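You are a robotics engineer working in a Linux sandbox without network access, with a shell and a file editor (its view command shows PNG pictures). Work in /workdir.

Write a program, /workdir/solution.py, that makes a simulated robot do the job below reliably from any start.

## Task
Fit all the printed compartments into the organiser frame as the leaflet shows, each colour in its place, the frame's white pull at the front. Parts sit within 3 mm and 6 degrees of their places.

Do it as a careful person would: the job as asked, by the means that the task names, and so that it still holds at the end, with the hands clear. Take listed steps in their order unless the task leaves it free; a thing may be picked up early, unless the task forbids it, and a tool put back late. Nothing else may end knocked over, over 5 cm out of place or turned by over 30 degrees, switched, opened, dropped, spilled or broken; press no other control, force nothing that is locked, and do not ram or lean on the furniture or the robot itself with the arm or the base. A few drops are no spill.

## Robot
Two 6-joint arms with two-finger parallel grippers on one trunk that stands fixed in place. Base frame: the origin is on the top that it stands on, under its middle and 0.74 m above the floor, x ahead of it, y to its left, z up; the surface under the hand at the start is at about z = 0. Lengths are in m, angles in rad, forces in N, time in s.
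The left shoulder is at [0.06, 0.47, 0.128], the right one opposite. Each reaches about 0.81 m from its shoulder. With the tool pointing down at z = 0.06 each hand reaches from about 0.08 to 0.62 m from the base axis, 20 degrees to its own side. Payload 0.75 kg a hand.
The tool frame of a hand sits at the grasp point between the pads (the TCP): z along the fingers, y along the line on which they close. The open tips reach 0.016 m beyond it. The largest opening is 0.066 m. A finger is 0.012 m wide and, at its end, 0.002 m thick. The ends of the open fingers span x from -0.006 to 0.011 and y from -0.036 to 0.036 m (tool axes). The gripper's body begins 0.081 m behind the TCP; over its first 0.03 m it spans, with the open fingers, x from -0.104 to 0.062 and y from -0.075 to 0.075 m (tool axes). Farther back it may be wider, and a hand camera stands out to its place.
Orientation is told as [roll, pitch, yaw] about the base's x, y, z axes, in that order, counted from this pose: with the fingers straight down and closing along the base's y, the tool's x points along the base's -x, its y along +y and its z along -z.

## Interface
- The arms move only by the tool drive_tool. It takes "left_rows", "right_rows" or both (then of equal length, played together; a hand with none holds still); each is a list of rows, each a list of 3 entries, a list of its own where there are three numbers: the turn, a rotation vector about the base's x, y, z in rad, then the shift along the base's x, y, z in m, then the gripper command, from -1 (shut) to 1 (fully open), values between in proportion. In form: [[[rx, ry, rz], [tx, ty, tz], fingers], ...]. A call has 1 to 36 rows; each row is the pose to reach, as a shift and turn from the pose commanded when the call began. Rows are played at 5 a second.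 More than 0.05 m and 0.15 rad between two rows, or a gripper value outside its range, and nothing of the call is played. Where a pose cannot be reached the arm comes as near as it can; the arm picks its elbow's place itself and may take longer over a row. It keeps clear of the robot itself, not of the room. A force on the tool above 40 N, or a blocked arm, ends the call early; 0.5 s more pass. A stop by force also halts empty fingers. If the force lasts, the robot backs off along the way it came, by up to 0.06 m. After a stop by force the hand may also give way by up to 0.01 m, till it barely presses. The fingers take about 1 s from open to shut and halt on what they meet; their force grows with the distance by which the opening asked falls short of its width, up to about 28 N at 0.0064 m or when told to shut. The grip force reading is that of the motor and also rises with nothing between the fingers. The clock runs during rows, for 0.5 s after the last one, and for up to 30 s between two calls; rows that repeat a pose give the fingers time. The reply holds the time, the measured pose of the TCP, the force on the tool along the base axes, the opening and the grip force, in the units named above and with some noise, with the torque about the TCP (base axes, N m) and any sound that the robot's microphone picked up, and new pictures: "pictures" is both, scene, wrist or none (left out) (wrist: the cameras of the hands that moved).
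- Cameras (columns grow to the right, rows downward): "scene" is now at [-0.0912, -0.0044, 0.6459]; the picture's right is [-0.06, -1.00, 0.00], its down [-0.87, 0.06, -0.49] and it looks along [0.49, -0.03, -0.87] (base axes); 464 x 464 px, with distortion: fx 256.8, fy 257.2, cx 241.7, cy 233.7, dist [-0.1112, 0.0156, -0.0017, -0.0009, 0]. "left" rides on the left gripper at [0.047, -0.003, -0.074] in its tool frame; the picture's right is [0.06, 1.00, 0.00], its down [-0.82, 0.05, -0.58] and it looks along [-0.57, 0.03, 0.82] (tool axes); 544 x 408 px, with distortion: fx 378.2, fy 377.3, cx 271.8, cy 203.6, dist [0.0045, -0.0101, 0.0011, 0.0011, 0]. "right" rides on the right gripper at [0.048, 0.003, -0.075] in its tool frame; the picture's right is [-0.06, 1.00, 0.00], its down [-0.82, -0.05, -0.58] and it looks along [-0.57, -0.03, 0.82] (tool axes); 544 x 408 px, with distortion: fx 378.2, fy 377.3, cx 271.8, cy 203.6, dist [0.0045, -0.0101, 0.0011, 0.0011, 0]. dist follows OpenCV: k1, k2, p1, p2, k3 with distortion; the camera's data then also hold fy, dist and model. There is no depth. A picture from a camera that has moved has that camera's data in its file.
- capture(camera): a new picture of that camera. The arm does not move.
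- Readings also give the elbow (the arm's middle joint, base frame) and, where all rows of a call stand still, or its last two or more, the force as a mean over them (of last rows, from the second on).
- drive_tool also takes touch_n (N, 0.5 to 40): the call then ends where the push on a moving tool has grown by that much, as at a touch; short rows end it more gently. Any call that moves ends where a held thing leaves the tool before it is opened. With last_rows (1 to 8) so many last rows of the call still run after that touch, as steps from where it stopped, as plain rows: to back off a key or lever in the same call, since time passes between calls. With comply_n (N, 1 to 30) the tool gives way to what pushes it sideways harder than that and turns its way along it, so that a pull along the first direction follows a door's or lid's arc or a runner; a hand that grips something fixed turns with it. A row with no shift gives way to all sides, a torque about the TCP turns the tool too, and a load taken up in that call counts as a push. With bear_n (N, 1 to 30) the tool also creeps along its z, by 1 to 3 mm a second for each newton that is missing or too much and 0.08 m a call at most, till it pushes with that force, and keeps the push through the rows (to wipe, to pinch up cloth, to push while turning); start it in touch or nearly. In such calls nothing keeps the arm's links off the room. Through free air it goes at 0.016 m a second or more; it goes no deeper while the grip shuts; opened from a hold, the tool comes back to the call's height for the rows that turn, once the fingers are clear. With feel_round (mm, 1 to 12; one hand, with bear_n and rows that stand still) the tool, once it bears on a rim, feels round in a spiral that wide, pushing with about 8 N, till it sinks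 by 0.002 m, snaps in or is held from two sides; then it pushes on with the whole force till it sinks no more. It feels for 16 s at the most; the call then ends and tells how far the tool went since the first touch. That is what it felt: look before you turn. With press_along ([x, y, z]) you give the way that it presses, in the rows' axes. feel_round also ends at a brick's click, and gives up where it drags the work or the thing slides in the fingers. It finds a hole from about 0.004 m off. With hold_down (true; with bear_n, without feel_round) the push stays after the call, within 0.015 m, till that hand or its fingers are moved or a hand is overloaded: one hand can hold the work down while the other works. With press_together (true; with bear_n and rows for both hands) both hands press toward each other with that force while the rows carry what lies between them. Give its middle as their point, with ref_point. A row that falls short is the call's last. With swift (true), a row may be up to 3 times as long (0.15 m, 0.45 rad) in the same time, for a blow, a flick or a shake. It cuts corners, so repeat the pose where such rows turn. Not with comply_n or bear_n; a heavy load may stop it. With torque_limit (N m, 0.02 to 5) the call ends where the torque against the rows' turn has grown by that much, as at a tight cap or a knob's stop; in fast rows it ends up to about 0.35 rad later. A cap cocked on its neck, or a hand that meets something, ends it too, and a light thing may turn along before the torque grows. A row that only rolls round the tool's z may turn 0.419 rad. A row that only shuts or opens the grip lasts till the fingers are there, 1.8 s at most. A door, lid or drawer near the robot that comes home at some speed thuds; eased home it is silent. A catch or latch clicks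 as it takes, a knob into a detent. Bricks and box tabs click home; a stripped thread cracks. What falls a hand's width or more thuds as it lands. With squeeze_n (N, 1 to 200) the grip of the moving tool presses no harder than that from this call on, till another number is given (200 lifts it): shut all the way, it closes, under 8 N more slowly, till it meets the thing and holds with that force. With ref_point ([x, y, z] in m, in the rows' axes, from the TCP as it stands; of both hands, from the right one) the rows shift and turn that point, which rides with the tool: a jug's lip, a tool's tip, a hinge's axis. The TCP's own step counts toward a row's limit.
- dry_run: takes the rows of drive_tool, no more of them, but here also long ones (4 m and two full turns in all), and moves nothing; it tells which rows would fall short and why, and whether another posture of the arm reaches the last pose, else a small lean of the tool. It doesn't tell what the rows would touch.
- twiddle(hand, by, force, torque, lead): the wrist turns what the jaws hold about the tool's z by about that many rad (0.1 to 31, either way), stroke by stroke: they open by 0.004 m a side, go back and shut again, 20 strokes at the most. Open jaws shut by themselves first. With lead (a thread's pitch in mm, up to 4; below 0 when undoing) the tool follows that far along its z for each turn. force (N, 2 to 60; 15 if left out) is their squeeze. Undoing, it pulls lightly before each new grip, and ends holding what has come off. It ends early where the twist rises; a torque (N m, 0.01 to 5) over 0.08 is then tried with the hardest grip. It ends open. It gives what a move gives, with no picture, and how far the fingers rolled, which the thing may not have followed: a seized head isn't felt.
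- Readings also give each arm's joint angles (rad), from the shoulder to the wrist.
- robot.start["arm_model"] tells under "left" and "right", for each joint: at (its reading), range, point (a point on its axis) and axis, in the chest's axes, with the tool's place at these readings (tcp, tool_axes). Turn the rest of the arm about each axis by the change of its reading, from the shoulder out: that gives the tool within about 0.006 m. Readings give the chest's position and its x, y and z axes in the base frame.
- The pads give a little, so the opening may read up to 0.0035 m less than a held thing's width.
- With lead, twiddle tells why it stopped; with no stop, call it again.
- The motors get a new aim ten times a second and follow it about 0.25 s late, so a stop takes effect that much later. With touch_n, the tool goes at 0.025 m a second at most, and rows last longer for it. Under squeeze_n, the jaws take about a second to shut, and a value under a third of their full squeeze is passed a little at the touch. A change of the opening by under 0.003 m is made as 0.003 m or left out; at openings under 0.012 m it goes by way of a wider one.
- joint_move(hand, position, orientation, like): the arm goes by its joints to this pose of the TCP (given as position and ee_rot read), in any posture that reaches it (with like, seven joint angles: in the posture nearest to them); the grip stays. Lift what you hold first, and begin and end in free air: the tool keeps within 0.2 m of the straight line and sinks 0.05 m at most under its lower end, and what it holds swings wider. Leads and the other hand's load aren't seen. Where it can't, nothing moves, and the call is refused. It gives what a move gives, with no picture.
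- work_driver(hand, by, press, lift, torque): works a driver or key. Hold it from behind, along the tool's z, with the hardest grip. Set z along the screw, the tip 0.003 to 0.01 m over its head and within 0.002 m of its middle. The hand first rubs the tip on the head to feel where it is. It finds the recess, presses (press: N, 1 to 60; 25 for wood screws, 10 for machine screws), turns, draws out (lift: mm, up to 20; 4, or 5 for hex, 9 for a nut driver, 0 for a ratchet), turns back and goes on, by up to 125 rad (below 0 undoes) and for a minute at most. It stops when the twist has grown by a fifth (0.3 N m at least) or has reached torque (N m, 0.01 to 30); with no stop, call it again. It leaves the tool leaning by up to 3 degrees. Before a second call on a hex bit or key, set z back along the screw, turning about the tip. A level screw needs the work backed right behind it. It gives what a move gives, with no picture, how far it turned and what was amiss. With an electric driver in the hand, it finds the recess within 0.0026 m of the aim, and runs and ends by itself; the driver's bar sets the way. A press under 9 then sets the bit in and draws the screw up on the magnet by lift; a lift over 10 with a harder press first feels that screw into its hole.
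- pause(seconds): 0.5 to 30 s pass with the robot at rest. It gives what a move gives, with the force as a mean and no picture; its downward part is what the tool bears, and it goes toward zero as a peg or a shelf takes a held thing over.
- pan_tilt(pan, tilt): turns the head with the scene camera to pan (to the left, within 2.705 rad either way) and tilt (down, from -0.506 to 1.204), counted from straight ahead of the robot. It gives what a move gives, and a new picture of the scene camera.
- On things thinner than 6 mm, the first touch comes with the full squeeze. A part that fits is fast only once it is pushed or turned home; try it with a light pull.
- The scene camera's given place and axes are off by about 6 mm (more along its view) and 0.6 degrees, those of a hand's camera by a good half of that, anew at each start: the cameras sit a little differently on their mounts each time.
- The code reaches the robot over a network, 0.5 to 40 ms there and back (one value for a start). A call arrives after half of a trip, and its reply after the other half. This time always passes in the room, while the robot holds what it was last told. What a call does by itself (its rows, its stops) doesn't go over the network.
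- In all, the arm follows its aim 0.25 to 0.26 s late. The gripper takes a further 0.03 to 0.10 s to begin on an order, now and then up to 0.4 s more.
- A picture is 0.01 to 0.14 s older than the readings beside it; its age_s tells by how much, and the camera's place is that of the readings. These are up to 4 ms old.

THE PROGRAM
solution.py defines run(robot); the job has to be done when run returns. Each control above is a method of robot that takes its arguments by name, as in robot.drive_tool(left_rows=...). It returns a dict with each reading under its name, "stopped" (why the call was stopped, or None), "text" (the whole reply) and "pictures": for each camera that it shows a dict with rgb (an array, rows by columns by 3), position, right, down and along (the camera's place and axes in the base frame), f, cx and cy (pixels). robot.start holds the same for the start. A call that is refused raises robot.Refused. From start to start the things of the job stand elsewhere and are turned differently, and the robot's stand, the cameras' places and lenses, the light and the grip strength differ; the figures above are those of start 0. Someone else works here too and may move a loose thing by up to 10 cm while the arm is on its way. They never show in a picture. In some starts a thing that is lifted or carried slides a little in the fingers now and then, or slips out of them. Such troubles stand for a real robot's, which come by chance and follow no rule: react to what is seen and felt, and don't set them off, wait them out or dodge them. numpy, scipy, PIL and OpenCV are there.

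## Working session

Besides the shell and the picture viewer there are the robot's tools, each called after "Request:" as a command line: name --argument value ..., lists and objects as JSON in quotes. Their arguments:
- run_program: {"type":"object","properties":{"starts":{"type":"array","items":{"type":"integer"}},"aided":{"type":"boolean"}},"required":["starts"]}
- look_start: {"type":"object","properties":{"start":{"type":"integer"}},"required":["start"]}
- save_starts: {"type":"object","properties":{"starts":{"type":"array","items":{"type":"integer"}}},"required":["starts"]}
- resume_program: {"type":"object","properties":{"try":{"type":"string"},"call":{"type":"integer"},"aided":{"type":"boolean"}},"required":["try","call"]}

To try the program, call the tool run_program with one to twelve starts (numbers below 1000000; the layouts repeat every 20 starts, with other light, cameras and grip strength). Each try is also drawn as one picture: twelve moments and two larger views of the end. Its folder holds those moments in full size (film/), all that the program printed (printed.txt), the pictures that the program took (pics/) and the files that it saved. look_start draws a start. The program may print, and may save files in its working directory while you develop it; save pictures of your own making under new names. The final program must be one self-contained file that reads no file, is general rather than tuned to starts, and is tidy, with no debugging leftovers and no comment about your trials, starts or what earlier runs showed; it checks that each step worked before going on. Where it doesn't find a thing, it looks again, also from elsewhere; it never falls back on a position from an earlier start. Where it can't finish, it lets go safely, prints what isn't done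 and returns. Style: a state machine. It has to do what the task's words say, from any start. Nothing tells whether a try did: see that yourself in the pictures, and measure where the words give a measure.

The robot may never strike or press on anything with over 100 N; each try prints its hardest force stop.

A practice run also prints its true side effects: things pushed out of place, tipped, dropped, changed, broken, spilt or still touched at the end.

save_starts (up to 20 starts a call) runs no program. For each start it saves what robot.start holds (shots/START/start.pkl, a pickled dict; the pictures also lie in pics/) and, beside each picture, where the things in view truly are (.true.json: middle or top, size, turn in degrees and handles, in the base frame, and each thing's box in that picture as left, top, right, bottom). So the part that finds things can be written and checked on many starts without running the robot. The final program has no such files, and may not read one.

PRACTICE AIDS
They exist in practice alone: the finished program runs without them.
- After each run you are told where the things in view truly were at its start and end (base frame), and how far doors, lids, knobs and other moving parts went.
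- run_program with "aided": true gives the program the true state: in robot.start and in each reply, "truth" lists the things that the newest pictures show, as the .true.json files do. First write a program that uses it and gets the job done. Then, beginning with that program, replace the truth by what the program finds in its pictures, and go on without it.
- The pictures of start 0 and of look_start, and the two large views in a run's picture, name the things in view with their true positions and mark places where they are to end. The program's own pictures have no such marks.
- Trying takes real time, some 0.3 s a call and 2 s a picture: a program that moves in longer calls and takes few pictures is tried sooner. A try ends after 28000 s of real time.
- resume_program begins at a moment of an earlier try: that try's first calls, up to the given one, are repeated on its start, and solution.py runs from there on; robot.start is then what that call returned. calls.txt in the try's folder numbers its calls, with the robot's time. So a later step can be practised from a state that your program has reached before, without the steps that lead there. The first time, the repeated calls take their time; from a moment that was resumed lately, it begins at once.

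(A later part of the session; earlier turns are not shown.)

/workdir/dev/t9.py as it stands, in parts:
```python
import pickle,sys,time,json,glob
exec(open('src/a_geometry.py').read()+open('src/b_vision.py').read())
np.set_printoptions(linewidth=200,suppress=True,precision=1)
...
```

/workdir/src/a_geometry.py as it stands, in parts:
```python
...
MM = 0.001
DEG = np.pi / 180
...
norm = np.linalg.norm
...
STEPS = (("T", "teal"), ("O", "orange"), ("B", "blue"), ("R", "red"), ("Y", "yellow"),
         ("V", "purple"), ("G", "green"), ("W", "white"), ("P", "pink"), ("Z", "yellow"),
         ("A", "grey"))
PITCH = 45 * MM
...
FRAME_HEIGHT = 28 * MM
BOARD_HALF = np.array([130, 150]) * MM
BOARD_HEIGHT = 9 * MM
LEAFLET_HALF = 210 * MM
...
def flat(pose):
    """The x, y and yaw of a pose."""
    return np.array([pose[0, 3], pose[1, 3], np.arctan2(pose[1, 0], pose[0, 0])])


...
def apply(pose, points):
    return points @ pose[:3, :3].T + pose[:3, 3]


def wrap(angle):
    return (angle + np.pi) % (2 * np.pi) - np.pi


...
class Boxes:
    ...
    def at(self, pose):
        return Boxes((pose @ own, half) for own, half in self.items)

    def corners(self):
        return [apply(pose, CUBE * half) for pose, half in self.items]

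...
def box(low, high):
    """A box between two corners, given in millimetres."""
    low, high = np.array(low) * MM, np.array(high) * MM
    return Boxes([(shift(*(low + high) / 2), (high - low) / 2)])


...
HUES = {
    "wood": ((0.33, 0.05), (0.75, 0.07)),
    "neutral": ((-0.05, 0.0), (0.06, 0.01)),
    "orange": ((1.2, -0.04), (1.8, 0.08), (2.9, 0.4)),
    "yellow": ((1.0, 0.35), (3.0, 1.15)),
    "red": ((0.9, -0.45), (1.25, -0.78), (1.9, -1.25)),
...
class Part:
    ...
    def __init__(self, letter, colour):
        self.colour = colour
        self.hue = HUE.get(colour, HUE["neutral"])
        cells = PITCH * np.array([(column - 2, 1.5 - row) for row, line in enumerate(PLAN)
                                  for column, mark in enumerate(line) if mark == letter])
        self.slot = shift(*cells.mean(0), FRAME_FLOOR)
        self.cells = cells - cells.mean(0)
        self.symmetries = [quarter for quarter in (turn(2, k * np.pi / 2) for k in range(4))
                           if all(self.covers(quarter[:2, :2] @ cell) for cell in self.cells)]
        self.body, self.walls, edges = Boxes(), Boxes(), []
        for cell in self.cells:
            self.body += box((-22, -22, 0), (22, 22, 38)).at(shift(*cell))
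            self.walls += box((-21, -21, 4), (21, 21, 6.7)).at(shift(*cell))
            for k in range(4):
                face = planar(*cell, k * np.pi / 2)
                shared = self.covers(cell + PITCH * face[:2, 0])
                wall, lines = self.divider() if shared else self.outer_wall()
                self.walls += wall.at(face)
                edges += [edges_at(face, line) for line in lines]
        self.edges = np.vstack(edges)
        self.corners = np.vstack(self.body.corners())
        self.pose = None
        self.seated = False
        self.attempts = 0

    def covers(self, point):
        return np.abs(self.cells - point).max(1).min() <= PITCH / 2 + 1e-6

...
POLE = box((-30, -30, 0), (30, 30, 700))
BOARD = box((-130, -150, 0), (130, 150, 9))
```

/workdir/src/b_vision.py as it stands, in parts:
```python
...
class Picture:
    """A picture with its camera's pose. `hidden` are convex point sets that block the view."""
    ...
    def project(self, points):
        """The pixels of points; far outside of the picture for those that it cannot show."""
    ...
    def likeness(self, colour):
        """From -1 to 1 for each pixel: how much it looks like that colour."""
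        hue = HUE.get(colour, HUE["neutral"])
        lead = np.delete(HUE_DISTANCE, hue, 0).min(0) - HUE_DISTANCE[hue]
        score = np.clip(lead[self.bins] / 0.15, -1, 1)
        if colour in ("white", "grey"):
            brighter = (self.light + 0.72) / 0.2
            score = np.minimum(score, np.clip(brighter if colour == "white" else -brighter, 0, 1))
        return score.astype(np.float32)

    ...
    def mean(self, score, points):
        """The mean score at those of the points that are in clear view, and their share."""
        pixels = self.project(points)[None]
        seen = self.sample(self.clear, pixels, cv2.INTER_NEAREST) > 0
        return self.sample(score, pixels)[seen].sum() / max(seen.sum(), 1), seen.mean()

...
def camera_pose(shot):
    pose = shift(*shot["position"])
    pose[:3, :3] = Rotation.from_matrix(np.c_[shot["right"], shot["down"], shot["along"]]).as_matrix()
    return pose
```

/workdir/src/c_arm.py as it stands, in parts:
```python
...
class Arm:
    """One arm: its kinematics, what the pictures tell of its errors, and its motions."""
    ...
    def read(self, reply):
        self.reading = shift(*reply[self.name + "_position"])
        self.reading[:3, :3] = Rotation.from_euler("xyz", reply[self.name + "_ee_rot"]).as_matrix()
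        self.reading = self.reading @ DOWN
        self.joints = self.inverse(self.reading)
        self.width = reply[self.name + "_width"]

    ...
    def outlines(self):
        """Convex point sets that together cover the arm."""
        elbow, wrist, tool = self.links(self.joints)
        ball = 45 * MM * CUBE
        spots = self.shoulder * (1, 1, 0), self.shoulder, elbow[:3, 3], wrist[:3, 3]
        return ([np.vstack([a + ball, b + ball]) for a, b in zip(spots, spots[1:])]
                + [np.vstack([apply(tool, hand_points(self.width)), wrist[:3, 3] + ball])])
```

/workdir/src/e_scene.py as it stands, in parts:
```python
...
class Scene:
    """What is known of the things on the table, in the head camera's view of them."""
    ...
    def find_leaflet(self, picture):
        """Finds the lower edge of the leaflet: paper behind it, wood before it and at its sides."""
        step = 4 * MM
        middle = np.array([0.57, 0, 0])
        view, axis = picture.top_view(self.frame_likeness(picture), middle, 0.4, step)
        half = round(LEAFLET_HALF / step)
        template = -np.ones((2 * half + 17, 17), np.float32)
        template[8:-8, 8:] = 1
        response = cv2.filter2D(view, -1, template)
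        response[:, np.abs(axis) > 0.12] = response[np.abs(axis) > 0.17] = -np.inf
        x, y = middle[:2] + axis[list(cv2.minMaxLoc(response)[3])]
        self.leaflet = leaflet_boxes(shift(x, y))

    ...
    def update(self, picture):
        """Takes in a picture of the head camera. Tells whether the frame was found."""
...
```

Request:
run_program --starts '[0,1,2,3,4,5,6,7,8,9]'

```text
start 0: the program ran to its end; ended at 7 s after 5 calls; force stops 0; side effects: none; picture: runs/008_start0/film.png
truly, at the start (base frame, m): organiser frame middle [0.376, -0.045, 0.014], turned -90.0 degrees; corner compartment middle [0.412, 0.293, 0.028], turned 2.0 degrees; long compartment middle [0.438, -0.354, 0.028], turned -91.0 degrees; square compartment middle [0.229, -0.265, 0.028], turned -83.0 degrees; double compartment middle [0.447, 0.174, 0.028], turned 142.0 degrees; double compartment middle [0.338, -0.284, 0.028], turned -28.0 degrees; double compartment middle [0.237, 0.164, 0.028], turned 2.0 degrees; square compartment middle [0.321, 0.147, 0.028], turned -94.0 degrees; square compartment middle [0.228, -0.355, 0.028], turned -96.0 degrees; corner compartment middle [0.331, -0.414, 0.028], turned -91.0 degrees; square compartment middle [0.232, 0.32, 0.028], turned 28.0 degrees; square compartment middle [0.31, 0.257, 0.028], turned -78.0 degrees; parts board middle [0.333, -0.352, 0.005], turned -91.0 degrees; parts board middle [0.34, 0.228, 0.005], turned -88.0 degrees; leaflet middle [0.625, -0.065, 0.133], turned -90.0 degrees
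truly, at the end (base frame, m): organiser frame middle [0.376, -0.045, 0.014], turned -90.0 degrees; corner compartment middle [0.412, 0.293, 0.028], turned 2.0 degrees; long compartment middle [0.438, -0.354, 0.028], turned -91.0 degrees; square compartment middle [0.229, -0.265, 0.028], turned -83.0 degrees; double compartment middle [0.447, 0.174, 0.028], turned 142.0 degrees; double compartment middle [0.338, -0.284, 0.028], turned -28.0 degrees; double compartment middle [0.237, 0.164, 0.028], turned 2.0 degrees; square compartment middle [0.321, 0.147, 0.028], turned -94.0 degrees; square compartment middle [0.228, -0.355, 0.028], turned -96.0 degrees; corner compartment middle [0.331, -0.414, 0.028], turned -91.0 degrees; square compartment middle [0.232, 0.32, 0.028], turned 28.0 degrees; square compartment middle [0.31, 0.257, 0.028], turned -78.0 degrees; parts board middle [0.333, -0.352, 0.005], turned -91.0 degrees; parts board middle [0.34, 0.228, 0.005], turned -88.0 degrees
[True, True]
real 14 s

start 1: the program ran to its end; ended at 8 s after 5 calls; force stops 0; side effects: none; picture: runs/008_start1/film.png
truly, at the start (base frame, m): organiser frame middle [0.367, 0.076, 0.014], turned -92.0 degrees; corner compartment middle [0.458, 0.425, 0.028], turned 3.0 degrees; long compartment middle [0.494, -0.236, 0.028], turned -93.0 degrees; square compartment middle [0.289, -0.139, 0.028], turned -85.0 degrees; double compartment middle [0.474, 0.284, 0.028], turned -87.0 degrees; double compartment middle [0.392, -0.175, 0.028], turned -3.0 degrees; double compartment middle [0.284, 0.295, 0.028], turned 3.0 degrees; square compartment middle [0.357, 0.281, 0.028], turned 180.0 degrees; square compartment middle [0.275, -0.244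, 0.028], turned 30.0 degrees; corner compartment middle [0.386, -0.292, 0.028], turned -93.0 degrees; square compartment middle [0.278, 0.435, 0.028], turned -83.0 degrees; square compartment middle [0.357, 0.389, 0.028], turned -77.0 degrees; parts board middle [0.389, -0.23, 0.005], turned -93.0 degrees; parts board middle [0.386, 0.36, 0.005], turned -87.0 degrees; leaflet middle [0.673, 0.082, 0.133], turned -90.0 degrees
truly, at the end (base frame, m): organiser frame middle [0.367, 0.076, 0.014], turned -92.0 degrees; corner compartment middle [0.458, 0.425, 0.028], turned 3.0 degrees; long compartment middle [0.494, -0.236, 0.028], turned -93.0 degrees; square compartment middle [0.289, -0.139, 0.028], turned -85.0 degrees; double compartment middle [0.474, 0.284, 0.028], turned -87.0 degrees; double compartment middle [0.392, -0.175, 0.028], turned -3.0 degrees; double compartment middle [0.284, 0.295, 0.028], turned 3.0 degrees; square compartment middle [0.357, 0.281, 0.028], turned 180.0 degrees; square compartment middle [0.275, -0.244, 0.028], turned 30.0 degrees; corner compartment middle [0.386, -0.292, 0.028], turned -93.0 degrees; square compartment middle [0.278, 0.435, 0.028], turned -83.0 degrees; square compartment middle [0.357, 0.389, 0.028], turned -77.0 degrees; parts board middle [0.386, 0.36, 0.005], turned -87.0 degrees; parts board middle [0.389, -0.23, 0.005], turned -93.0 degrees
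[True, True]
real 12 s

start 2: the program ran to its end; ended at 7 s after 5 calls; force stops 0; side effects: none; picture: runs/008_start2/film.png
truly, at the start (base frame, m): organiser frame middle [0.419, 0.067, 0.014], turned -9.0 degrees; corner compartment middle [0.468, 0.45, 0.028], turned -119.0 degrees; long compartment middle [0.482, -0.236, 0.028], turned -89.0 degrees; square compartment middle [0.27, -0.157, 0.028], turned -81.0 degrees; double compartment middle [0.461, 0.271, 0.028], turned 169.0 degrees; double compartment middle [0.376, -0.184, 0.028], turned 1.0 degrees; double compartment middle [0.288, 0.304, 0.028], turned 1.0 degrees; square compartment middle [0.371, 0.286, 0.028], turned -95.0 degrees; square compartment middle [0.272, -0.247, 0.028], turned -94.0 degrees; corner compartment middle [0.379, -0.301, 0.028], turned -89.0 degrees; square compartment middle [0.285, 0.444, 0.028], turned -85.0 degrees; square compartment middle [0.363, 0.395, 0.028], turned -79.0 degrees; parts board middle [0.377, -0.239, 0.005], turned -89.0 degrees; parts board middle [0.391, 0.366, 0.005], turned -89.0 degrees; leaflet middle [0.682, 0.157, 0.133], turned -90.0 degrees
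truly, at the end (base frame, m): organiser frame middle [0.419, 0.067, 0.014], turned -9.0 degrees; corner compartment middle [0.468, 0.45, 0.028], turned -119.0 degrees; long compartment middle [0.482, -0.236, 0.028], turned -89.0 degrees; square compartment middle [0.27, -0.157, 0.028], turned -81.0 degrees; double compartment middle [0.461, 0.271, 0.028], turned 169.0 degrees; double compartment middle [0.376, -0.184, 0.028], turned 1.0 degrees; double compartment middle [0.288, 0.304, 0.028], turned 1.0 degrees; square compartment middle [0.371, 0.286, 0.028], turned -95.0 degrees; square compartment middle [0.272, -0.247, 0.028], turned -94.0 degrees; corner compartment middle [0.379, -0.301, 0.028], turned -89.0 degrees; square compartment middle [0.285, 0.444, 0.028], turned -85.0 degrees; square compartment middle [0.363, 0.395, 0.028], turned -79.0 degrees; parts board middle [0.391, 0.366, 0.005], turned -89.0 degrees; parts board middle [0.377, -0.239, 0.005], turned -89.0 degrees
[True, True]
real 16 s

start 3: the program ran to its end; ended at 7 s after 5 calls; force stops 0; side effects: none; picture: runs/008_start3/film.png
truly, at the start (base frame, m): organiser frame middle [0.372, -0.054, 0.014], turned -99.0 degrees; corner compartment middle [0.477, 0.265, 0.028], turned 14.0 degrees; long compartment middle [0.494, -0.344, 0.028], turned -87.0 degrees; square compartment middle [0.292, -0.291, 0.028], turned 63.0 degrees; double compartment middle [0.496, 0.134, 0.028], turned -77.0 degrees; double compartment middle [0.388, -0.277, 0.028], turned 176.0 degrees; double compartment middle [0.296, 0.176, 0.028], turned -1.0 degrees; square compartment middle [0.378, 0.155, 0.028], turned -97.0 degrees; square compartment middle [0.284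, -0.362, 0.028], turned -92.0 degrees; corner compartment middle [0.393, -0.412, 0.028], turned -87.0 degrees; square compartment middle [0.287, 0.284, 0.028], turned 132.0 degrees; square compartment middle [0.374, 0.265, 0.028], turned -81.0 degrees; parts board middle [0.402, 0.234, 0.005], turned -91.0 degrees; parts board middle [0.389, -0.35, 0.005], turned -87.0 degrees; leaflet middle [0.672, -0.025, 0.133], turned -88.0 degrees
truly, at the end (base frame, m): organiser frame middle [0.372, -0.054, 0.014], turned -99.0 degrees; corner compartment middle [0.477, 0.265, 0.028], turned 14.0 degrees; long compartment middle [0.494, -0.344, 0.028], turned -87.0 degrees; square compartment middle [0.292, -0.291, 0.028], turned 63.0 degrees; double compartment middle [0.496, 0.134, 0.028], turned -77.0 degrees; double compartment middle [0.388, -0.277, 0.028], turned 176.0 degrees; double compartment middle [0.296, 0.176, 0.028], turned -1.0 degrees; square compartment middle [0.378, 0.155, 0.028], turned -97.0 degrees; square compartment middle [0.284, -0.362, 0.028], turned -92.0 degrees; corner compartment middle [0.393, -0.412, 0.028], turned -87.0 degrees; square compartment middle [0.287, 0.284, 0.028], turned 132.0 degrees; square compartment middle [0.374, 0.265, 0.028], turned -81.0 degrees; parts board middle [0.389, -0.35, 0.005], turned -87.0 degrees; parts board middle [0.402, 0.234, 0.005], turned -91.0 degrees
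[True, True]
real 14 s

start 4: the program ran to its end; ended at 8 s after 5 calls; force stops 0; side effects: none; picture: runs/008_start4/film.png
truly, at the start (base frame, m): organiser frame middle [0.345, 0.041, 0.014], turned -94.0 degrees; corner compartment middle [0.426, 0.376, 0.028], turned -2.0 degrees; long compartment middle [0.444, -0.238, 0.028], turned -79.0 degrees; square compartment middle [0.222, -0.193, 0.028], turned -71.0 degrees; double compartment middle [0.431, 0.233, 0.028], turned -92.0 degrees; double compartment middle [0.33, -0.203, 0.028], turned 11.0 degrees; double compartment middle [0.242, 0.261, 0.028], turned -2.0 degrees; square compartment middle [0.324, 0.237, 0.028], turned -98.0 degrees; square compartment middle [0.238, -0.282, 0.028], turned -84.0 degrees; corner compartment middle [0.334, -0.356, 0.028], turned 102.0 degrees; square compartment middle [0.23, 0.405, 0.028], turned -27.0 degrees; square compartment middle [0.336, 0.334, 0.028], turned 10.0 degrees; parts board middle [0.34, -0.258, 0.005], turned -79.0 degrees; parts board middle [0.349, 0.317, 0.005], turned -92.0 degrees; leaflet middle [0.627, 0.031, 0.133], turned -89.0 degrees
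truly, at the end (base frame, m): organiser frame middle [0.345, 0.041, 0.014], turned -94.0 degrees; corner compartment middle [0.426, 0.376, 0.028], turned -2.0 degrees; long compartment middle [0.444, -0.238, 0.028], turned -79.0 degrees; square compartment middle [0.222, -0.193, 0.028], turned -71.0 degrees; double compartment middle [0.431, 0.233, 0.028], turned -92.0 degrees; double compartment middle [0.33, -0.203, 0.028], turned 11.0 degrees; double compartment middle [0.242, 0.261, 0.028], turned -2.0 degrees; square compartment middle [0.324, 0.237, 0.028], turned -98.0 degrees; square compartment middle [0.238, -0.282, 0.028], turned -84.0 degrees; corner compartment middle [0.334, -0.356, 0.028], turned 102.0 degrees; square compartment middle [0.23, 0.405, 0.028], turned -27.0 degrees; square compartment middle [0.336, 0.334, 0.028], turned 10.0 degrees; parts board middle [0.349, 0.317, 0.005], turned -92.0 degrees; parts board middle [0.34, -0.258, 0.005], turned -79.0 degrees
[True, True]
real 17 s

start 5: the program ran to its end; ended at 7 s after 5 calls; force stops 0; side effects: none; picture: runs/008_start5/film.png
truly, at the start (base frame, m): organiser frame middle [0.405, -0.015, 0.014], turned -90.0 degrees; corner compartment middle [0.47, 0.332, 0.028], turned 5.0 degrees; long compartment middle [0.486, -0.283, 0.028], turned -82.0 degrees; square compartment middle [0.266, -0.229, 0.028], turned -74.0 degrees; double compartment middle [0.509, 0.204, 0.028], turned 102.0 degrees; double compartment middle [0.374, -0.244, 0.028], turned 8.0 degrees; double compartment middle [0.301, 0.196, 0.028], turned 5.0 degrees; square compartment middle [0.386, 0.194, 0.028], turned 76.0 degrees; square compartment middle [0.279, -0.318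, 0.028], turned -87.0 degrees; corner compartment middle [0.391, -0.36, 0.028], turned -82.0 degrees; square compartment middle [0.3, 0.34, 0.028], turned -85.0 degrees; square compartment middle [0.37, 0.292, 0.028], turned -75.0 degrees; parts board middle [0.382, -0.298, 0.005], turned -82.0 degrees; parts board middle [0.4, 0.264, 0.005], turned -85.0 degrees; leaflet middle [0.675, -0.015, 0.133], turned -90.0 degrees
truly, at the end (base frame, m): organiser frame middle [0.405, -0.015, 0.014], turned -90.0 degrees; corner compartment middle [0.47, 0.332, 0.028], turned 5.0 degrees; long compartment middle [0.486, -0.283, 0.028], turned -82.0 degrees; square compartment middle [0.266, -0.229, 0.028], turned -74.0 degrees; double compartment middle [0.509, 0.204, 0.028], turned 102.0 degrees; double compartment middle [0.374, -0.244, 0.028], turned 8.0 degrees; double compartment middle [0.301, 0.196, 0.028], turned 5.0 degrees; square compartment middle [0.386, 0.194, 0.028], turned 76.0 degrees; square compartment middle [0.279, -0.318, 0.028], turned -87.0 degrees; corner compartment middle [0.391, -0.36, 0.028], turned -82.0 degrees; square compartment middle [0.3, 0.34, 0.028], turned -85.0 degrees; square compartment middle [0.37, 0.292, 0.028], turned -75.0 degrees; parts board middle [0.382, -0.298, 0.005], turned -82.0 degrees; parts board middle [0.4, 0.264, 0.005], turned -85.0 degrees
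[True, True]
real 14 s

start 6: the program ran to its end; ended at 7 s after 5 calls; force stops 0; side effects: none; picture: runs/008_start6/film.png
truly, at the start (base frame, m): organiser frame middle [0.398, 0.02, 0.014], turned -89.0 degrees; corner compartment middle [0.47, 0.382, 0.028], turned 0.0 degrees; long compartment middle [0.509, -0.289, 0.028], turned 27.0 degrees; square compartment middle [0.298, -0.169, 0.028], turned -92.0 degrees; double compartment middle [0.48, 0.24, 0.028], turned -90.0 degrees; double compartment middle [0.396, -0.217, 0.028], turned -10.0 degrees; double compartment middle [0.29, 0.26, 0.028], turned 0.0 degrees; square compartment middle [0.384, 0.257, 0.028], turned 162.0 degrees; square compartment middle [0.282, -0.258, 0.028], turned -105.0 degrees; corner compartment middle [0.352, -0.351, 0.028], turned 169.0 degrees; square compartment middle [0.29, 0.4, 0.028], turned -86.0 degrees; square compartment middle [0.367, 0.35, 0.028], turned -80.0 degrees; parts board middle [0.386, -0.271, 0.005], turned -100.0 degrees; parts board middle [0.395, 0.32, 0.005], turned -90.0 degrees; leaflet middle [0.675, 0.008, 0.133], turned -91.0 degrees
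truly, at the end (base frame, m): organiser frame middle [0.398, 0.02, 0.014], turned -89.0 degrees; corner compartment middle [0.47, 0.382, 0.028], turned 0.0 degrees; long compartment middle [0.509, -0.289, 0.028], turned 27.0 degrees; square compartment middle [0.298, -0.169, 0.028], turned -92.0 degrees; double compartment middle [0.48, 0.24, 0.028], turned -90.0 degrees; double compartment middle [0.396, -0.217, 0.028], turned -10.0 degrees; double compartment middle [0.29, 0.26, 0.028], turned 0.0 degrees; square compartment middle [0.384, 0.257, 0.028], turned 162.0 degrees; square compartment middle [0.282, -0.258, 0.028], turned -105.0 degrees; corner compartment middle [0.352, -0.351, 0.028], turned 169.0 degrees; square compartment middle [0.29, 0.4, 0.028], turned -86.0 degrees; square compartment middle [0.367, 0.35, 0.028], turned -80.0 degrees; parts board middle [0.395, 0.32, 0.005], turned -90.0 degrees; parts board middle [0.386, -0.271, 0.005], turned -100.0 degrees
[True, True]
real 13 s

start 7: the program ran to its end; ended at 7 s after 5 calls; force stops 0; side effects: none; picture: runs/008_start7/film.png
truly, at the start (base frame, m): organiser frame middle [0.387, -0.065, 0.014], turned -96.0 degrees; corner compartment middle [0.472, 0.279, 0.028], turned -2.0 degrees; long compartment middle [0.477, -0.386, 0.028], turned -101.0 degrees; square compartment middle [0.287, -0.262, 0.028], turned -93.0 degrees; double compartment middle [0.474, 0.147, 0.028], turned -173.0 degrees; double compartment middle [0.384, -0.312, 0.028], turned -11.0 degrees; double compartment middle [0.288, 0.163, 0.028], turned -2.0 degrees; square compartment middle [0.37, 0.14, 0.028], turned -98.0 degrees; square compartment middle [0.27, -0.35,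 0.028], turned -106.0 degrees; corner compartment middle [0.362, -0.426, 0.028], turned -101.0 degrees; square compartment middle [0.293, 0.303, 0.028], turned -88.0 degrees; square compartment middle [0.382, 0.234, 0.028], turned -110.0 degrees; parts board middle [0.374, -0.365, 0.005], turned -101.0 degrees; parts board middle [0.395, 0.219, 0.005], turned -92.0 degrees; leaflet middle [0.668, -0.082, 0.133], turned -89.0 degrees
truly, at the end (base frame, m): organiser frame middle [0.387, -0.065, 0.014], turned -96.0 degrees; corner compartment middle [0.472, 0.279, 0.028], turned -2.0 degrees; long compartment middle [0.477, -0.386, 0.028], turned -101.0 degrees; square compartment middle [0.287, -0.262, 0.028], turned -93.0 degrees; double compartment middle [0.474, 0.147, 0.028], turned -173.0 degrees; double compartment middle [0.384, -0.312, 0.028], turned -11.0 degrees; double compartment middle [0.288, 0.163, 0.028], turned -2.0 degrees; square compartment middle [0.37, 0.14, 0.028], turned -98.0 degrees; square compartment middle [0.27, -0.35, 0.028], turned -106.0 degrees; corner compartment middle [0.362, -0.426, 0.028], turned -101.0 degrees; square compartment middle [0.293, 0.303, 0.028], turned -88.0 degrees; square compartment middle [0.382, 0.234, 0.028], turned -110.0 degrees; parts board middle [0.374, -0.365, 0.005], turned -101.0 degrees; parts board middle [0.395, 0.219, 0.005], turned -92.0 degrees
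[True, True]
real 11 s

start 8: the program ran to its end; ended at 7 s after 5 calls; force stops 0; side effects: none; picture: runs/008_start8/film.png
truly, at the start (base frame, m): organiser frame middle [0.383, 0.032, 0.014], turned -93.0 degrees; corner compartment middle [0.463, 0.376, 0.028], turned 3.0 degrees; long compartment middle [0.462, -0.272, 0.028], turned -98.0 degrees; square compartment middle [0.265, -0.159, 0.028], turned -90.0 degrees; double compartment middle [0.48, 0.235, 0.028], turned -87.0 degrees; double compartment middle [0.365, -0.203, 0.028], turned -8.0 degrees; double compartment middle [0.289, 0.245, 0.028], turned 3.0 degrees; square compartment middle [0.373, 0.23, 0.028], turned -93.0 degrees; square compartment middle [0.268, -0.266, 0.028], turned -156.0 degrees; corner compartment middle [0.349, -0.319, 0.028], turned -98.0 degrees; square compartment middle [0.282, 0.385, 0.028], turned -83.0 degrees; square compartment middle [0.362, 0.339, 0.028], turned -77.0 degrees; parts board middle [0.358, -0.257, 0.005], turned -98.0 degrees; parts board middle [0.391, 0.311, 0.005], turned -87.0 degrees; leaflet middle [0.679, 0.05, 0.133], turned -90.0 degrees
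truly, at the end (base frame, m): organiser frame middle [0.383, 0.032, 0.014], turned -93.0 degrees; corner compartment middle [0.463, 0.376, 0.028], turned 3.0 degrees; long compartment middle [0.462, -0.272, 0.028], turned -98.0 degrees; square compartment middle [0.265, -0.159, 0.028], turned -90.0 degrees; double compartment middle [0.48, 0.235, 0.028], turned -87.0 degrees; double compartment middle [0.365, -0.203, 0.028], turned -8.0 degrees; double compartment middle [0.289, 0.245, 0.028], turned 3.0 degrees; square compartment middle [0.373, 0.23, 0.028], turned -93.0 degrees; square compartment middle [0.268, -0.266, 0.028], turned -156.0 degrees; corner compartment middle [0.349, -0.319, 0.028], turned -98.0 degrees; square compartment middle [0.282, 0.385, 0.028], turned -83.0 degrees; square compartment middle [0.362, 0.339, 0.028], turned -77.0 degrees; parts board middle [0.391, 0.311, 0.005], turned -87.0 degrees; parts board middle [0.358, -0.257, 0.005], turned -98.0 degrees
[True, True]
real 15 s

start 9: the program ran to its end; ended at 7 s after 5 calls; force stops 0; side effects: none; picture: runs/008_start9/film.png
truly, at the start (base frame, m): organiser frame middle [0.36, -0.008, 0.014], turned -98.0 degrees; corner compartment middle [0.47, 0.332, 0.028], turned 0.0 degrees; long compartment middle [0.476, -0.298, 0.028], turned -90.0 degrees; square compartment middle [0.265, -0.214, 0.028], turned -82.0 degrees; double compartment middle [0.474, 0.208, 0.028], turned -59.0 degrees; double compartment middle [0.37, -0.243, 0.028], turned 0.0 degrees; double compartment middle [0.29, 0.21, 0.028], turned 0.0 degrees; square compartment middle [0.373, 0.19, 0.028], turned -96.0 degrees; square compartment middle [0.266, -0.304,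 0.028], turned -95.0 degrees; corner compartment middle [0.371, -0.36, 0.028], turned -90.0 degrees; square compartment middle [0.275, 0.356, 0.028], turned 70.0 degrees; square compartment middle [0.381, 0.318, 0.028], turned 176.0 degrees; parts board middle [0.371, -0.298, 0.005], turned -90.0 degrees; parts board middle [0.395, 0.27, 0.005], turned -90.0 degrees; leaflet middle [0.67, 0.007, 0.133], turned -90.0 degrees
truly, at the end (base frame, m): organiser frame middle [0.36, -0.008, 0.014], turned -98.0 degrees; corner compartment middle [0.47, 0.332, 0.028], turned 0.0 degrees; long compartment middle [0.476, -0.298, 0.028], turned -90.0 degrees; square compartment middle [0.265, -0.214, 0.028], turned -82.0 degrees; double compartment middle [0.474, 0.208, 0.028], turned -59.0 degrees; double compartment middle [0.37, -0.243, 0.028], turned 0.0 degrees; double compartment middle [0.29, 0.21, 0.028], turned 0.0 degrees; square compartment middle [0.373, 0.19, 0.028], turned -96.0 degrees; square compartment middle [0.266, -0.304, 0.028], turned -95.0 degrees; corner compartment middle [0.371, -0.36, 0.028], turned -90.0 degrees; square compartment middle [0.275, 0.356, 0.028], turned 70.0 degrees; square compartment middle [0.381, 0.318, 0.028], turned 176.0 degrees; parts board middle [0.371, -0.298, 0.005], turned -90.0 degrees; parts board middle [0.395, 0.27, 0.005], turned -90.0 degrees
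[True, True]
real 15 s
```

```bash
cd /workdir && cat > dev/lib.py <<'E'
import pickle,sys,time,json,glob,types
def load_src(pat='src/[a-z]_*.py'):
    for f in sorted(glob.glob(pat)): exec(compile(open(f).read(),f,'exec'),globals())
load_src()
np.set_printoptions(linewidth=200,suppress=True,precision=1)
def load(run):
    L=pickle.load(open(f'runs/{run}/log.pkl','rb'))
    for _,_,r in L:
        for v in r['pictures'].values(): v['rgb']=cv2.imdecode(v['rgb'],1)
    return L
def truth(s): return json.load(open(glob.glob(f'shots/{s%20}/pics/*scene*.true.json')[0]))['things']
def sheet(ims,name,cols=3):
    ims=list(ims); H=max(i.shape[0] for i in ims); W=max(i.shape[1] for i in ims)
    ims=[np.pad(i,((0,H-i.shape[0]),(0,W-i.shape[1]),(0,0))) for i in ims]
    while len(ims)%cols: ims.append(ims[0]*0)
    cv2.imwrite(name,np.vstack([np.hstack(ims[i:i+cols]) for i in range(0,len(ims),cols)])[...,::-1])
E
sed -i 's/response\[np.abs(axis) > 0.17\]/response[np.abs(axis) > 0.22]/; s/middle, 0.4, step/middle, 0.48, step/' src/e_scene.py
cat > dev/t10.py <<'E'
exec(open('dev/lib.py').read())
ims=[]
for s in range(20):
    if s<10:
        L=load(f'008_start{s}'); d={**L[-1][2]}; d['pictures']={**L[0][2]['pictures'],**d['pictures']}
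    else: d=pickle.load(open(f'shots/{s}/start.pkl','rb'))
    robot=types.SimpleNamespace(start=d); th=truth(s)
    arms=[Arm(robot,h) for h in('left','right')]
    sh=d['pictures']['scene']; t=time.time()
    p=Picture(sh,camera_pose(sh),[o for a in arms for o in a.outlines()])
    sc=Scene(); ok=sc.update(p); t=time.time()-t
    f=th[0]; msg=f'{s} {ok} t{t:.1f} '
    im=cv2.resize((sh['rgb']*(.6+.4*p.clear[...,None])).astype('u1'),None,fx=2,fy=2,interpolation=cv2.INTER_CUBIC)
    def dr(B,c):
        for P in B.corners(): cv2.polylines(im,[np.round((p.project(P[[1,3,7,5]])*2+.5)).astype('i4')],True,c,1)
    dr(sc.leaflet,(255,0,0))
    if ok:
        c=apply(sc.frame.pose,np.array([[0,-.006,0]]))[0]; e0=c[:2]-f['centre'][:2]
        msg+=f" frame {np.round(e0*1000)} {wrap(flat(sc.frame.pose)[2]-f['yaw']*DEG)/DEG:.0f}"
        dr((sc.frame.body+sc.frame.pull).at(sc.frame.pose),(0,255,0)); dr(sc.boards,(0,0,255))
        for T,_ in sc.boards.items:
            b=min((x for x in th if 'board' in x['name']),key=lambda x:abs(x['centre'][1]-T[1,3]))
            msg+=f" B{np.round((T[:2,3]-b['centre'][:2]-e0)*1000)} {wrap(flat(T)[2]-(b['yaw']+90)*DEG)/DEG:.0f}"
        msg+=' '+' '.join(f'{l}{int(q.match*100)}' for (l,_),q in zip(STEPS,sc.parts))
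        for q in sc.parts:
            if q.pose is not None: dr(q.body.at(q.pose),(255,255,255))
    if s<10 or len(sys.argv)>1: print(msg)
    ims.append(im[220:600,120:820])
sheet(ims[:10],'dev/a.png',2);sheet(ims[10:],'dev/b.png',2)
E
python dev/t10.py
```

```text
0 True t2.0  frame [-11.  -6.] 0 B[-3. 21.] 0 B[ -2. -15.] 0 T67 O70 B68 R68 Y74 V66 G64 W71 P73 Z73 A48
1 True t1.8  frame [-1. 14.] 2 B[-23.  28.] 3 B[-11.   9.] 2 T63 O74 B67 R36 Y73 V66 G61 W60 P70 Z72 A49
2 True t2.1  frame [-5. -9.] 0 B[44. 22.] -8 B[47. 23.] 1 T69 O77 B65 R69 Y76 V70 G64 W65 P71 Z76 A48
3 True t2.5  frame [8. 4.] -1 B[48. 27.] 1 B[ -7. -26.] 1 T70 O79 B66 R43 Y79 V70 G68 W68 P72 Z79 A50
4 True t2.8  frame [ 6. 10.] 0 B[53. 26.] -3 B[ 39. -16.] -3 T67 O76 B68 R42 Y80 V64 G67 W60 P70 Z73 A48
5 True t2.6  frame [-6. -6.] 1 B[60. 26.] 1 B[ 41. -18.] -2 T69 O73 B68 R45 Y75 V69 G66 W67 P76 Z74 A49
6 True t2.3  frame [13.  3.] 1 B[53. 27.] 0 B[ 55. -11.] 11 T78 O81 B76 R40 Y83 V77 G71 W66 P81 Z80 A52
7 True t2.6  frame [-8. -4.] -1 B[43. 24.] -1 B[-14. -17.] -1 T70 O71 B67 R71 Y77 V72 G68 W68 P72 Z74 A49
8 True t2.0  frame [-3.  2.] -1 B[55. 23.] -4 B[-13. -18.] 0 T69 O74 B70 R33 Y76 V72 G67 W62 P74 Z76 A46
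9 True t2.1  frame [17.  4.] 1 B[32. 26.] 1 B[ 55. -22.] 1 T73 O74 B71 R68 Y79 V72 G70 W70 P70 Z77 A49
```

View /workdir/dev/a.png

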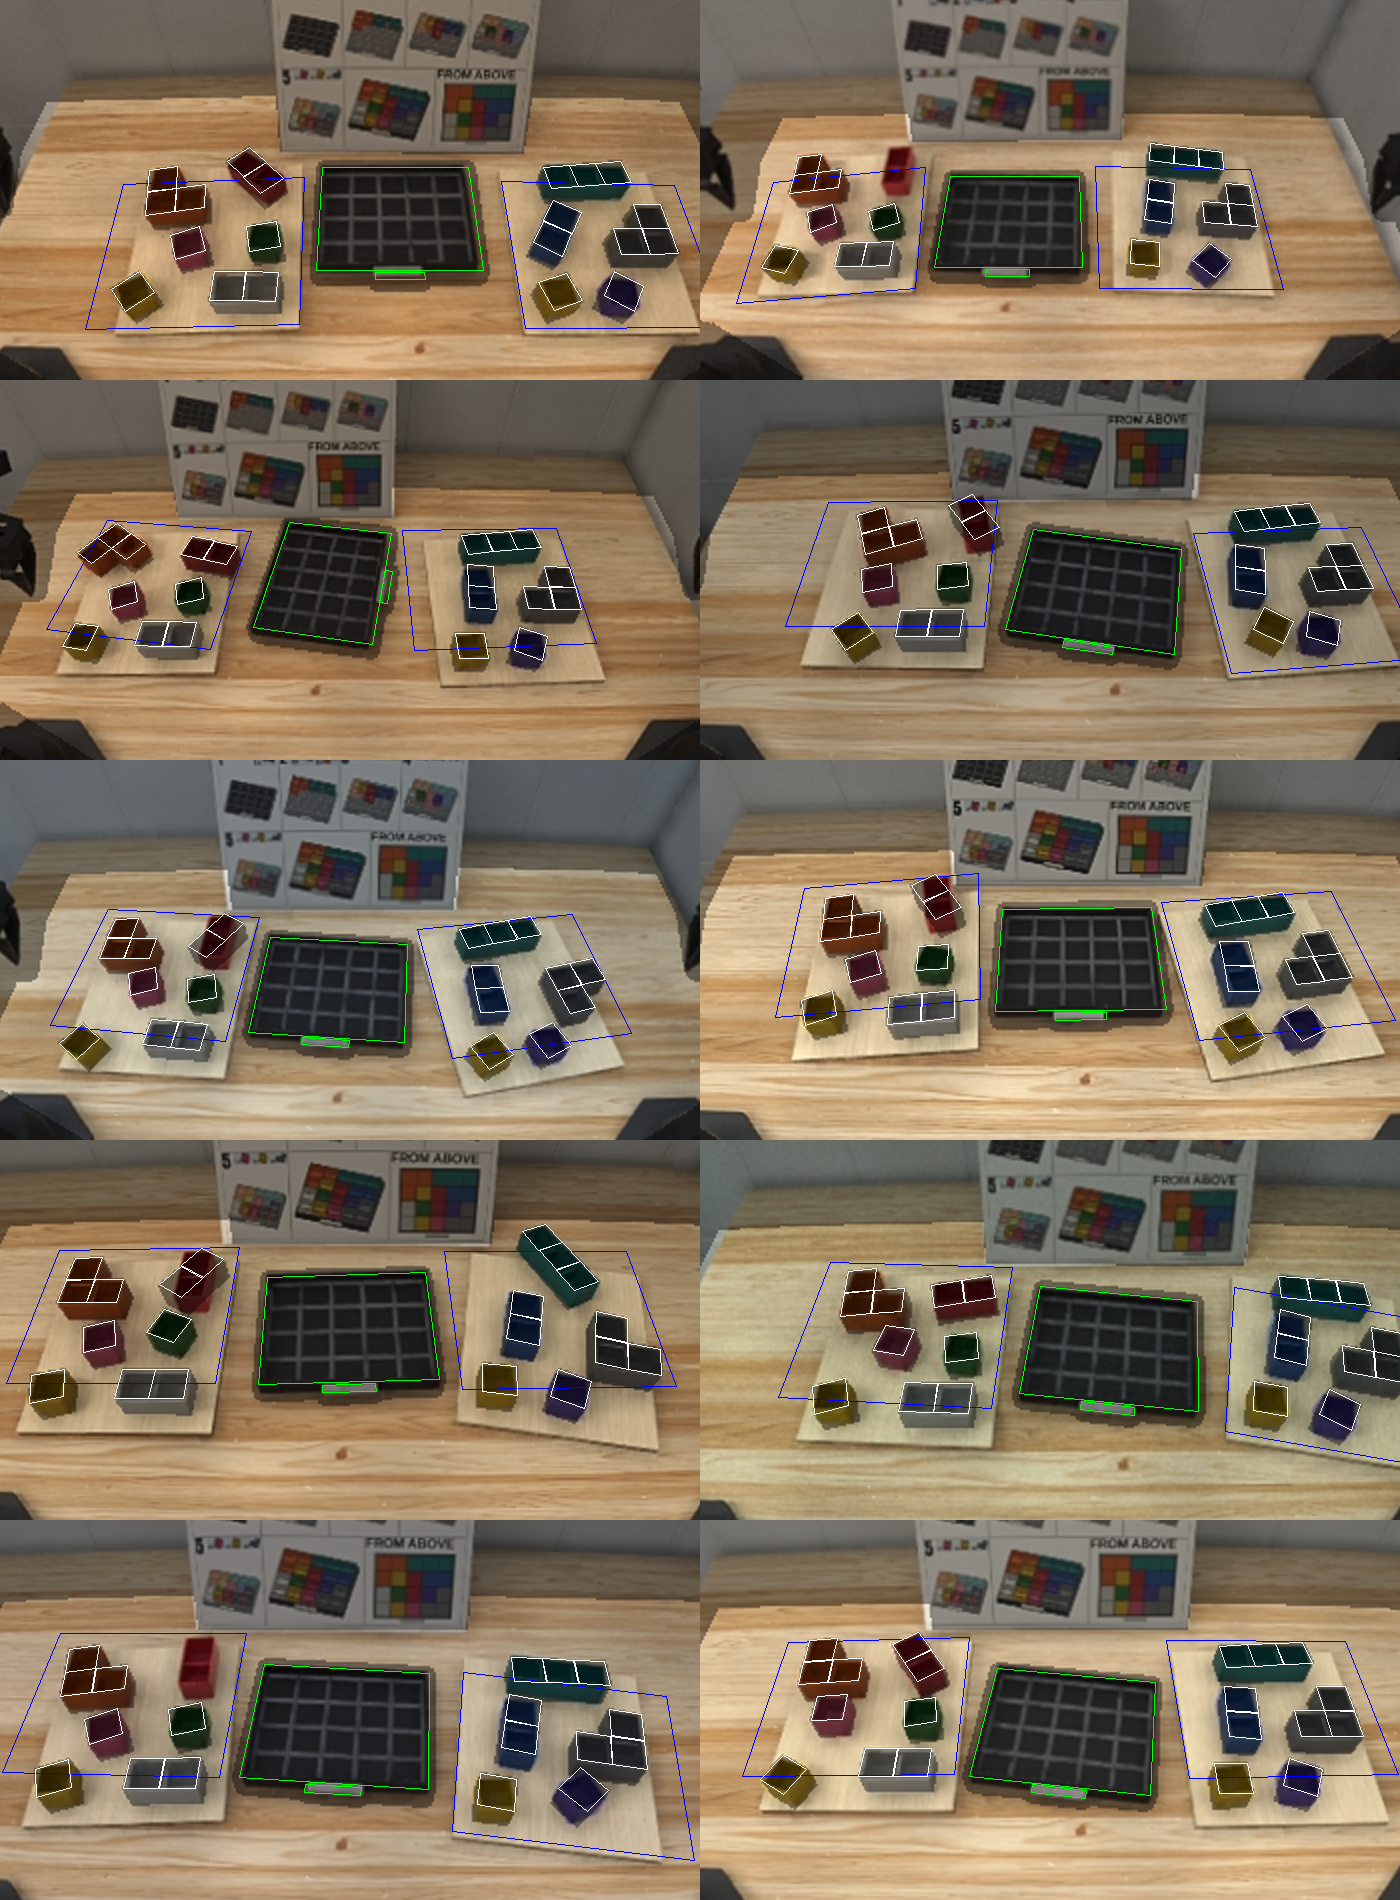

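```bash
cd /workdir && python - <<'E'
s=open('src/a_geometry.py').read()
s=s.replace("if all(self.covers(quarter[:2, :2] @ cell) for cell in self.cells)]","if all(self.covers(quarter[:2, :2] @ cell, MM) for cell in self.cells)]")
s=s.replace("""    def covers(self, point):
        return np.abs(self.cells - point).max(1).min() <= PITCH / 2 + 1e-6""","""    def covers(self, point, within=PITCH / 2):
        return np.abs(self.cells - point).max(1).min() <= within + 1e-6""")
s=s.replace("BOARD = box((-130, -150, 0), (130, 150, 9))","BOARD = box((-150, -130, 0), (150, 130, 9))").replace("BOARD_HALF = np.array([130, 150]) * MM\n","")
open('src/a_geometry.py','w').write(s)
s=open('src/b_vision.py').read()
a=s.index('        if colour in ("white", "grey"):'); b=s.index("        return score.astype")
s=s[:a]+'''        if colour == "white":
            score = np.minimum(score, np.clip((self.light + 0.95) / 0.25, 0, 1))
        elif colour == "grey":
            score = np.minimum(score, np.clip((-0.3 - self.light) / 0.3, 0, 1))
        else:
            saturation = norm(self.chroma - self.neutral - HUES["wood"][0], axis=2)
            strongest = cv2.dilate(np.float32(saturation), np.ones((5, 5), np.uint8))
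            score = np.minimum(score, (saturation / (strongest + 1e-3) - TH) * 5)
'''.replace('TH','TH')+s[b:]
s=s.replace("        return score.astype(np.float32)","        return np.clip(score, -1, 1).astype(np.float32)")
open('src/b_vision.py','w').write(s)
s=open('dev/t10.py').read()
s=s.replace("ims=[]","ims=[];E=[];TH=float(sys.argv[1])",1).replace("len(sys.argv)>1","len(sys.argv)>2").replace("if s<10 or len","if len")
s=s.replace("        for q in sc.parts:\n","""        for q in sc.parts:
            if q.pose is not None and s<10:
                c=apply(q.pose,((q.corners.min(0)+q.corners.max(0))/2)[None])[0]
                b=min((x for x in th if 'compart' in x['name']),key=lambda x:norm(x['centre'][:2]+e0-c[:2]))
                E.append([len(q.cells),*(c[:2]-e0-b['centre'][:2])*1000,wrap(4*(flat(q.pose)[2]-b['yaw']*DEG))/4/DEG])
""")
s+="E=np.array(E);print(len(E),[(n,np.sqrt((E[E[:,0]==n,1:]**2).mean(0)),abs(E[E[:,0]==n,1:]).max(0)) for n in(1,2,3)])\n"
open('dev/t10.py','w').write(s)
E
python dev/t10.py -1; python dev/t10.py 0.35;  python dev/t10.py 0.5 v
```

```text
110 [(1, array([ 5.9,  5.7, 14.3]), array([12.2, 12.4, 27. ])), (2, array([7.4, 5.9, 5.4]), array([13.4, 12.9,  9. ])), (3, array([7.6, 6.3, 4.7]), array([13. , 12.3,  8. ]))]
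110 [(1, array([ 5.6,  5.5, 16.5]), array([11.9, 12.1, 27. ])), (2, array([7.6, 5.7, 5.6]), array([13.4, 12.9,  9. ])), (3, array([7.5, 6.3, 4.7]), array([12.9, 12.3,  8. ]))]
0 True t2.0  frame [-11.  -6.] 0 B[14.  2.] -1 B[16.  3.] 0 T57 O59 B62 R56 Y56 V63 G52 W72 P64 Z54 A68
1 True t1.9  frame [-1. 14.] 2 B[ 9. 16.] 0 B[ 9. -0.] 0 T53 O60 B58 R53 Y54 V62 G45 W63 P63 Z49 A68
2 True t1.9  frame [-5. -9.] 0 B[ 9. 11.] 0 B[11.  5.] 0 T57 O65 B55 R60 Y59 V65 G50 W66 P63 Z56 A70
3 True t2.2  frame [8. 4.] -1 B[8. 5.] 2 B[11. -4.] 0 T59 O68 B57 R62 Y61 V67 G53 W67 P66 Z61 A71
4 True t1.9  frame [ 6. 10.] 0 B[10. 16.] 1 B[ 7. -1.] -1 T54 O61 B60 R59 Y61 V60 G50 W63 P65 Z55 A68
5 True t2.2  frame [-6. -6.] 1 B[ 9. -1.] -2 B[11. -1.] -1 T58 O60 B61 R63 Y57 V66 G51 W68 P68 Z56 A70
6 True t2.1  frame [13.  3.] 1 B[3. 7.] 2 B[ 7. -6.] 0 T65 O68 B69 R63 Y64 V73 G56 W70 P73 Z62 A71
7 True t2.1  frame [-8. -4.] -1 B[7. 3.] -1 B[10. -2.] -1 T60 O58 B60 R65 Y60 V68 G53 W69 P66 Z57 A74
8 True t2.0  frame [-3.  2.] -1 B[9. 2.] -2 B[10. -2.] 0 T60 O65 B63 R58 Y60 V68 G52 W62 P66 Z60 A69
9 True t2.2  frame [17.  4.] 1 B[7. 6.] 0 B[ 8. -7.] 0 T62 O62 B63 R63 Y59 V69 G56 W70 P65 Z58 A73
10 True t2.0  frame [-3.  2.] 2 B[ 6. -9.] 0 B[18. -4.] 0 T60 O60 B64 R59 Y60 V66 G54 W72 P69 Z58 A76
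11 True t1.9  frame [-4.  4.] -3 B[8. 2.] 1 B[10. -1.] -1 T24 O57 B56 R50 Y55 V64 G45 W52 P60 Z52 A70
12 True t1.9  frame [-13.   7.] -1 B[10.  8.] 0 B[12.  2.] 0 T19 O60 B63 R45 Y62 V68 G53 W51 P59 Z59 A74
13 True t1.6  frame [-4. -2.] -1 B[12. 18.] 4 B[14. -1.] -1 T52 O19 B59 R46 Y56 V65 G48 W61 P63 Z53 A75
14 True t1.8  frame [-2. -6.] -2 B[15.  1.] 0 B[9. 1.] -1 T53 O55 B55 R51 Y52 V62 G43 W57 P62 Z52 A73
15 True t1.8  frame [ 3. -0.] 1 B[10. 10.] 1 B[ 8. -5.] 0 T57 O56 B62 R51 Y55 V65 G49 W67 P59 Z55 A76
16 True t1.7  frame [6. 2.] -1 B[10.  4.] 3 B[11. -3.] 0 T51 O13 B55 R53 Y53 V62 G42 W59 P69 Z51 A65
17 True t1.8  frame [ 4. -9.] 0 B[11. 10.] 2 B[11.  1.] 0 T52 O52 B63 R50 Y56 V64 G46 W66 P64 Z54 A76
18 True t1.9  frame [-15.   9.] 1 B[14. 26.] 1 B[15. -4.] 0 T56 O48 B60 R59 Y60 V67 G54 W70 P69 Z57 A76
19 True t1.6  frame [ 0. -2.] -2 B[4. 5.] 4 B[11. -4.] -1 T55 O0 B61 R22 Y58 V61 G54 W54 P37 Z56 A73
110 [(1, array([ 4.8,  5. , 20.9]), array([12. , 10.5, 35. ])), (2, array([6.7, 5.7, 6.4]), array([13.4, 12.9, 11. ])), (3, array([7. , 5.9, 5.3]), array([12.9, 11.7,  9. ]))]
```

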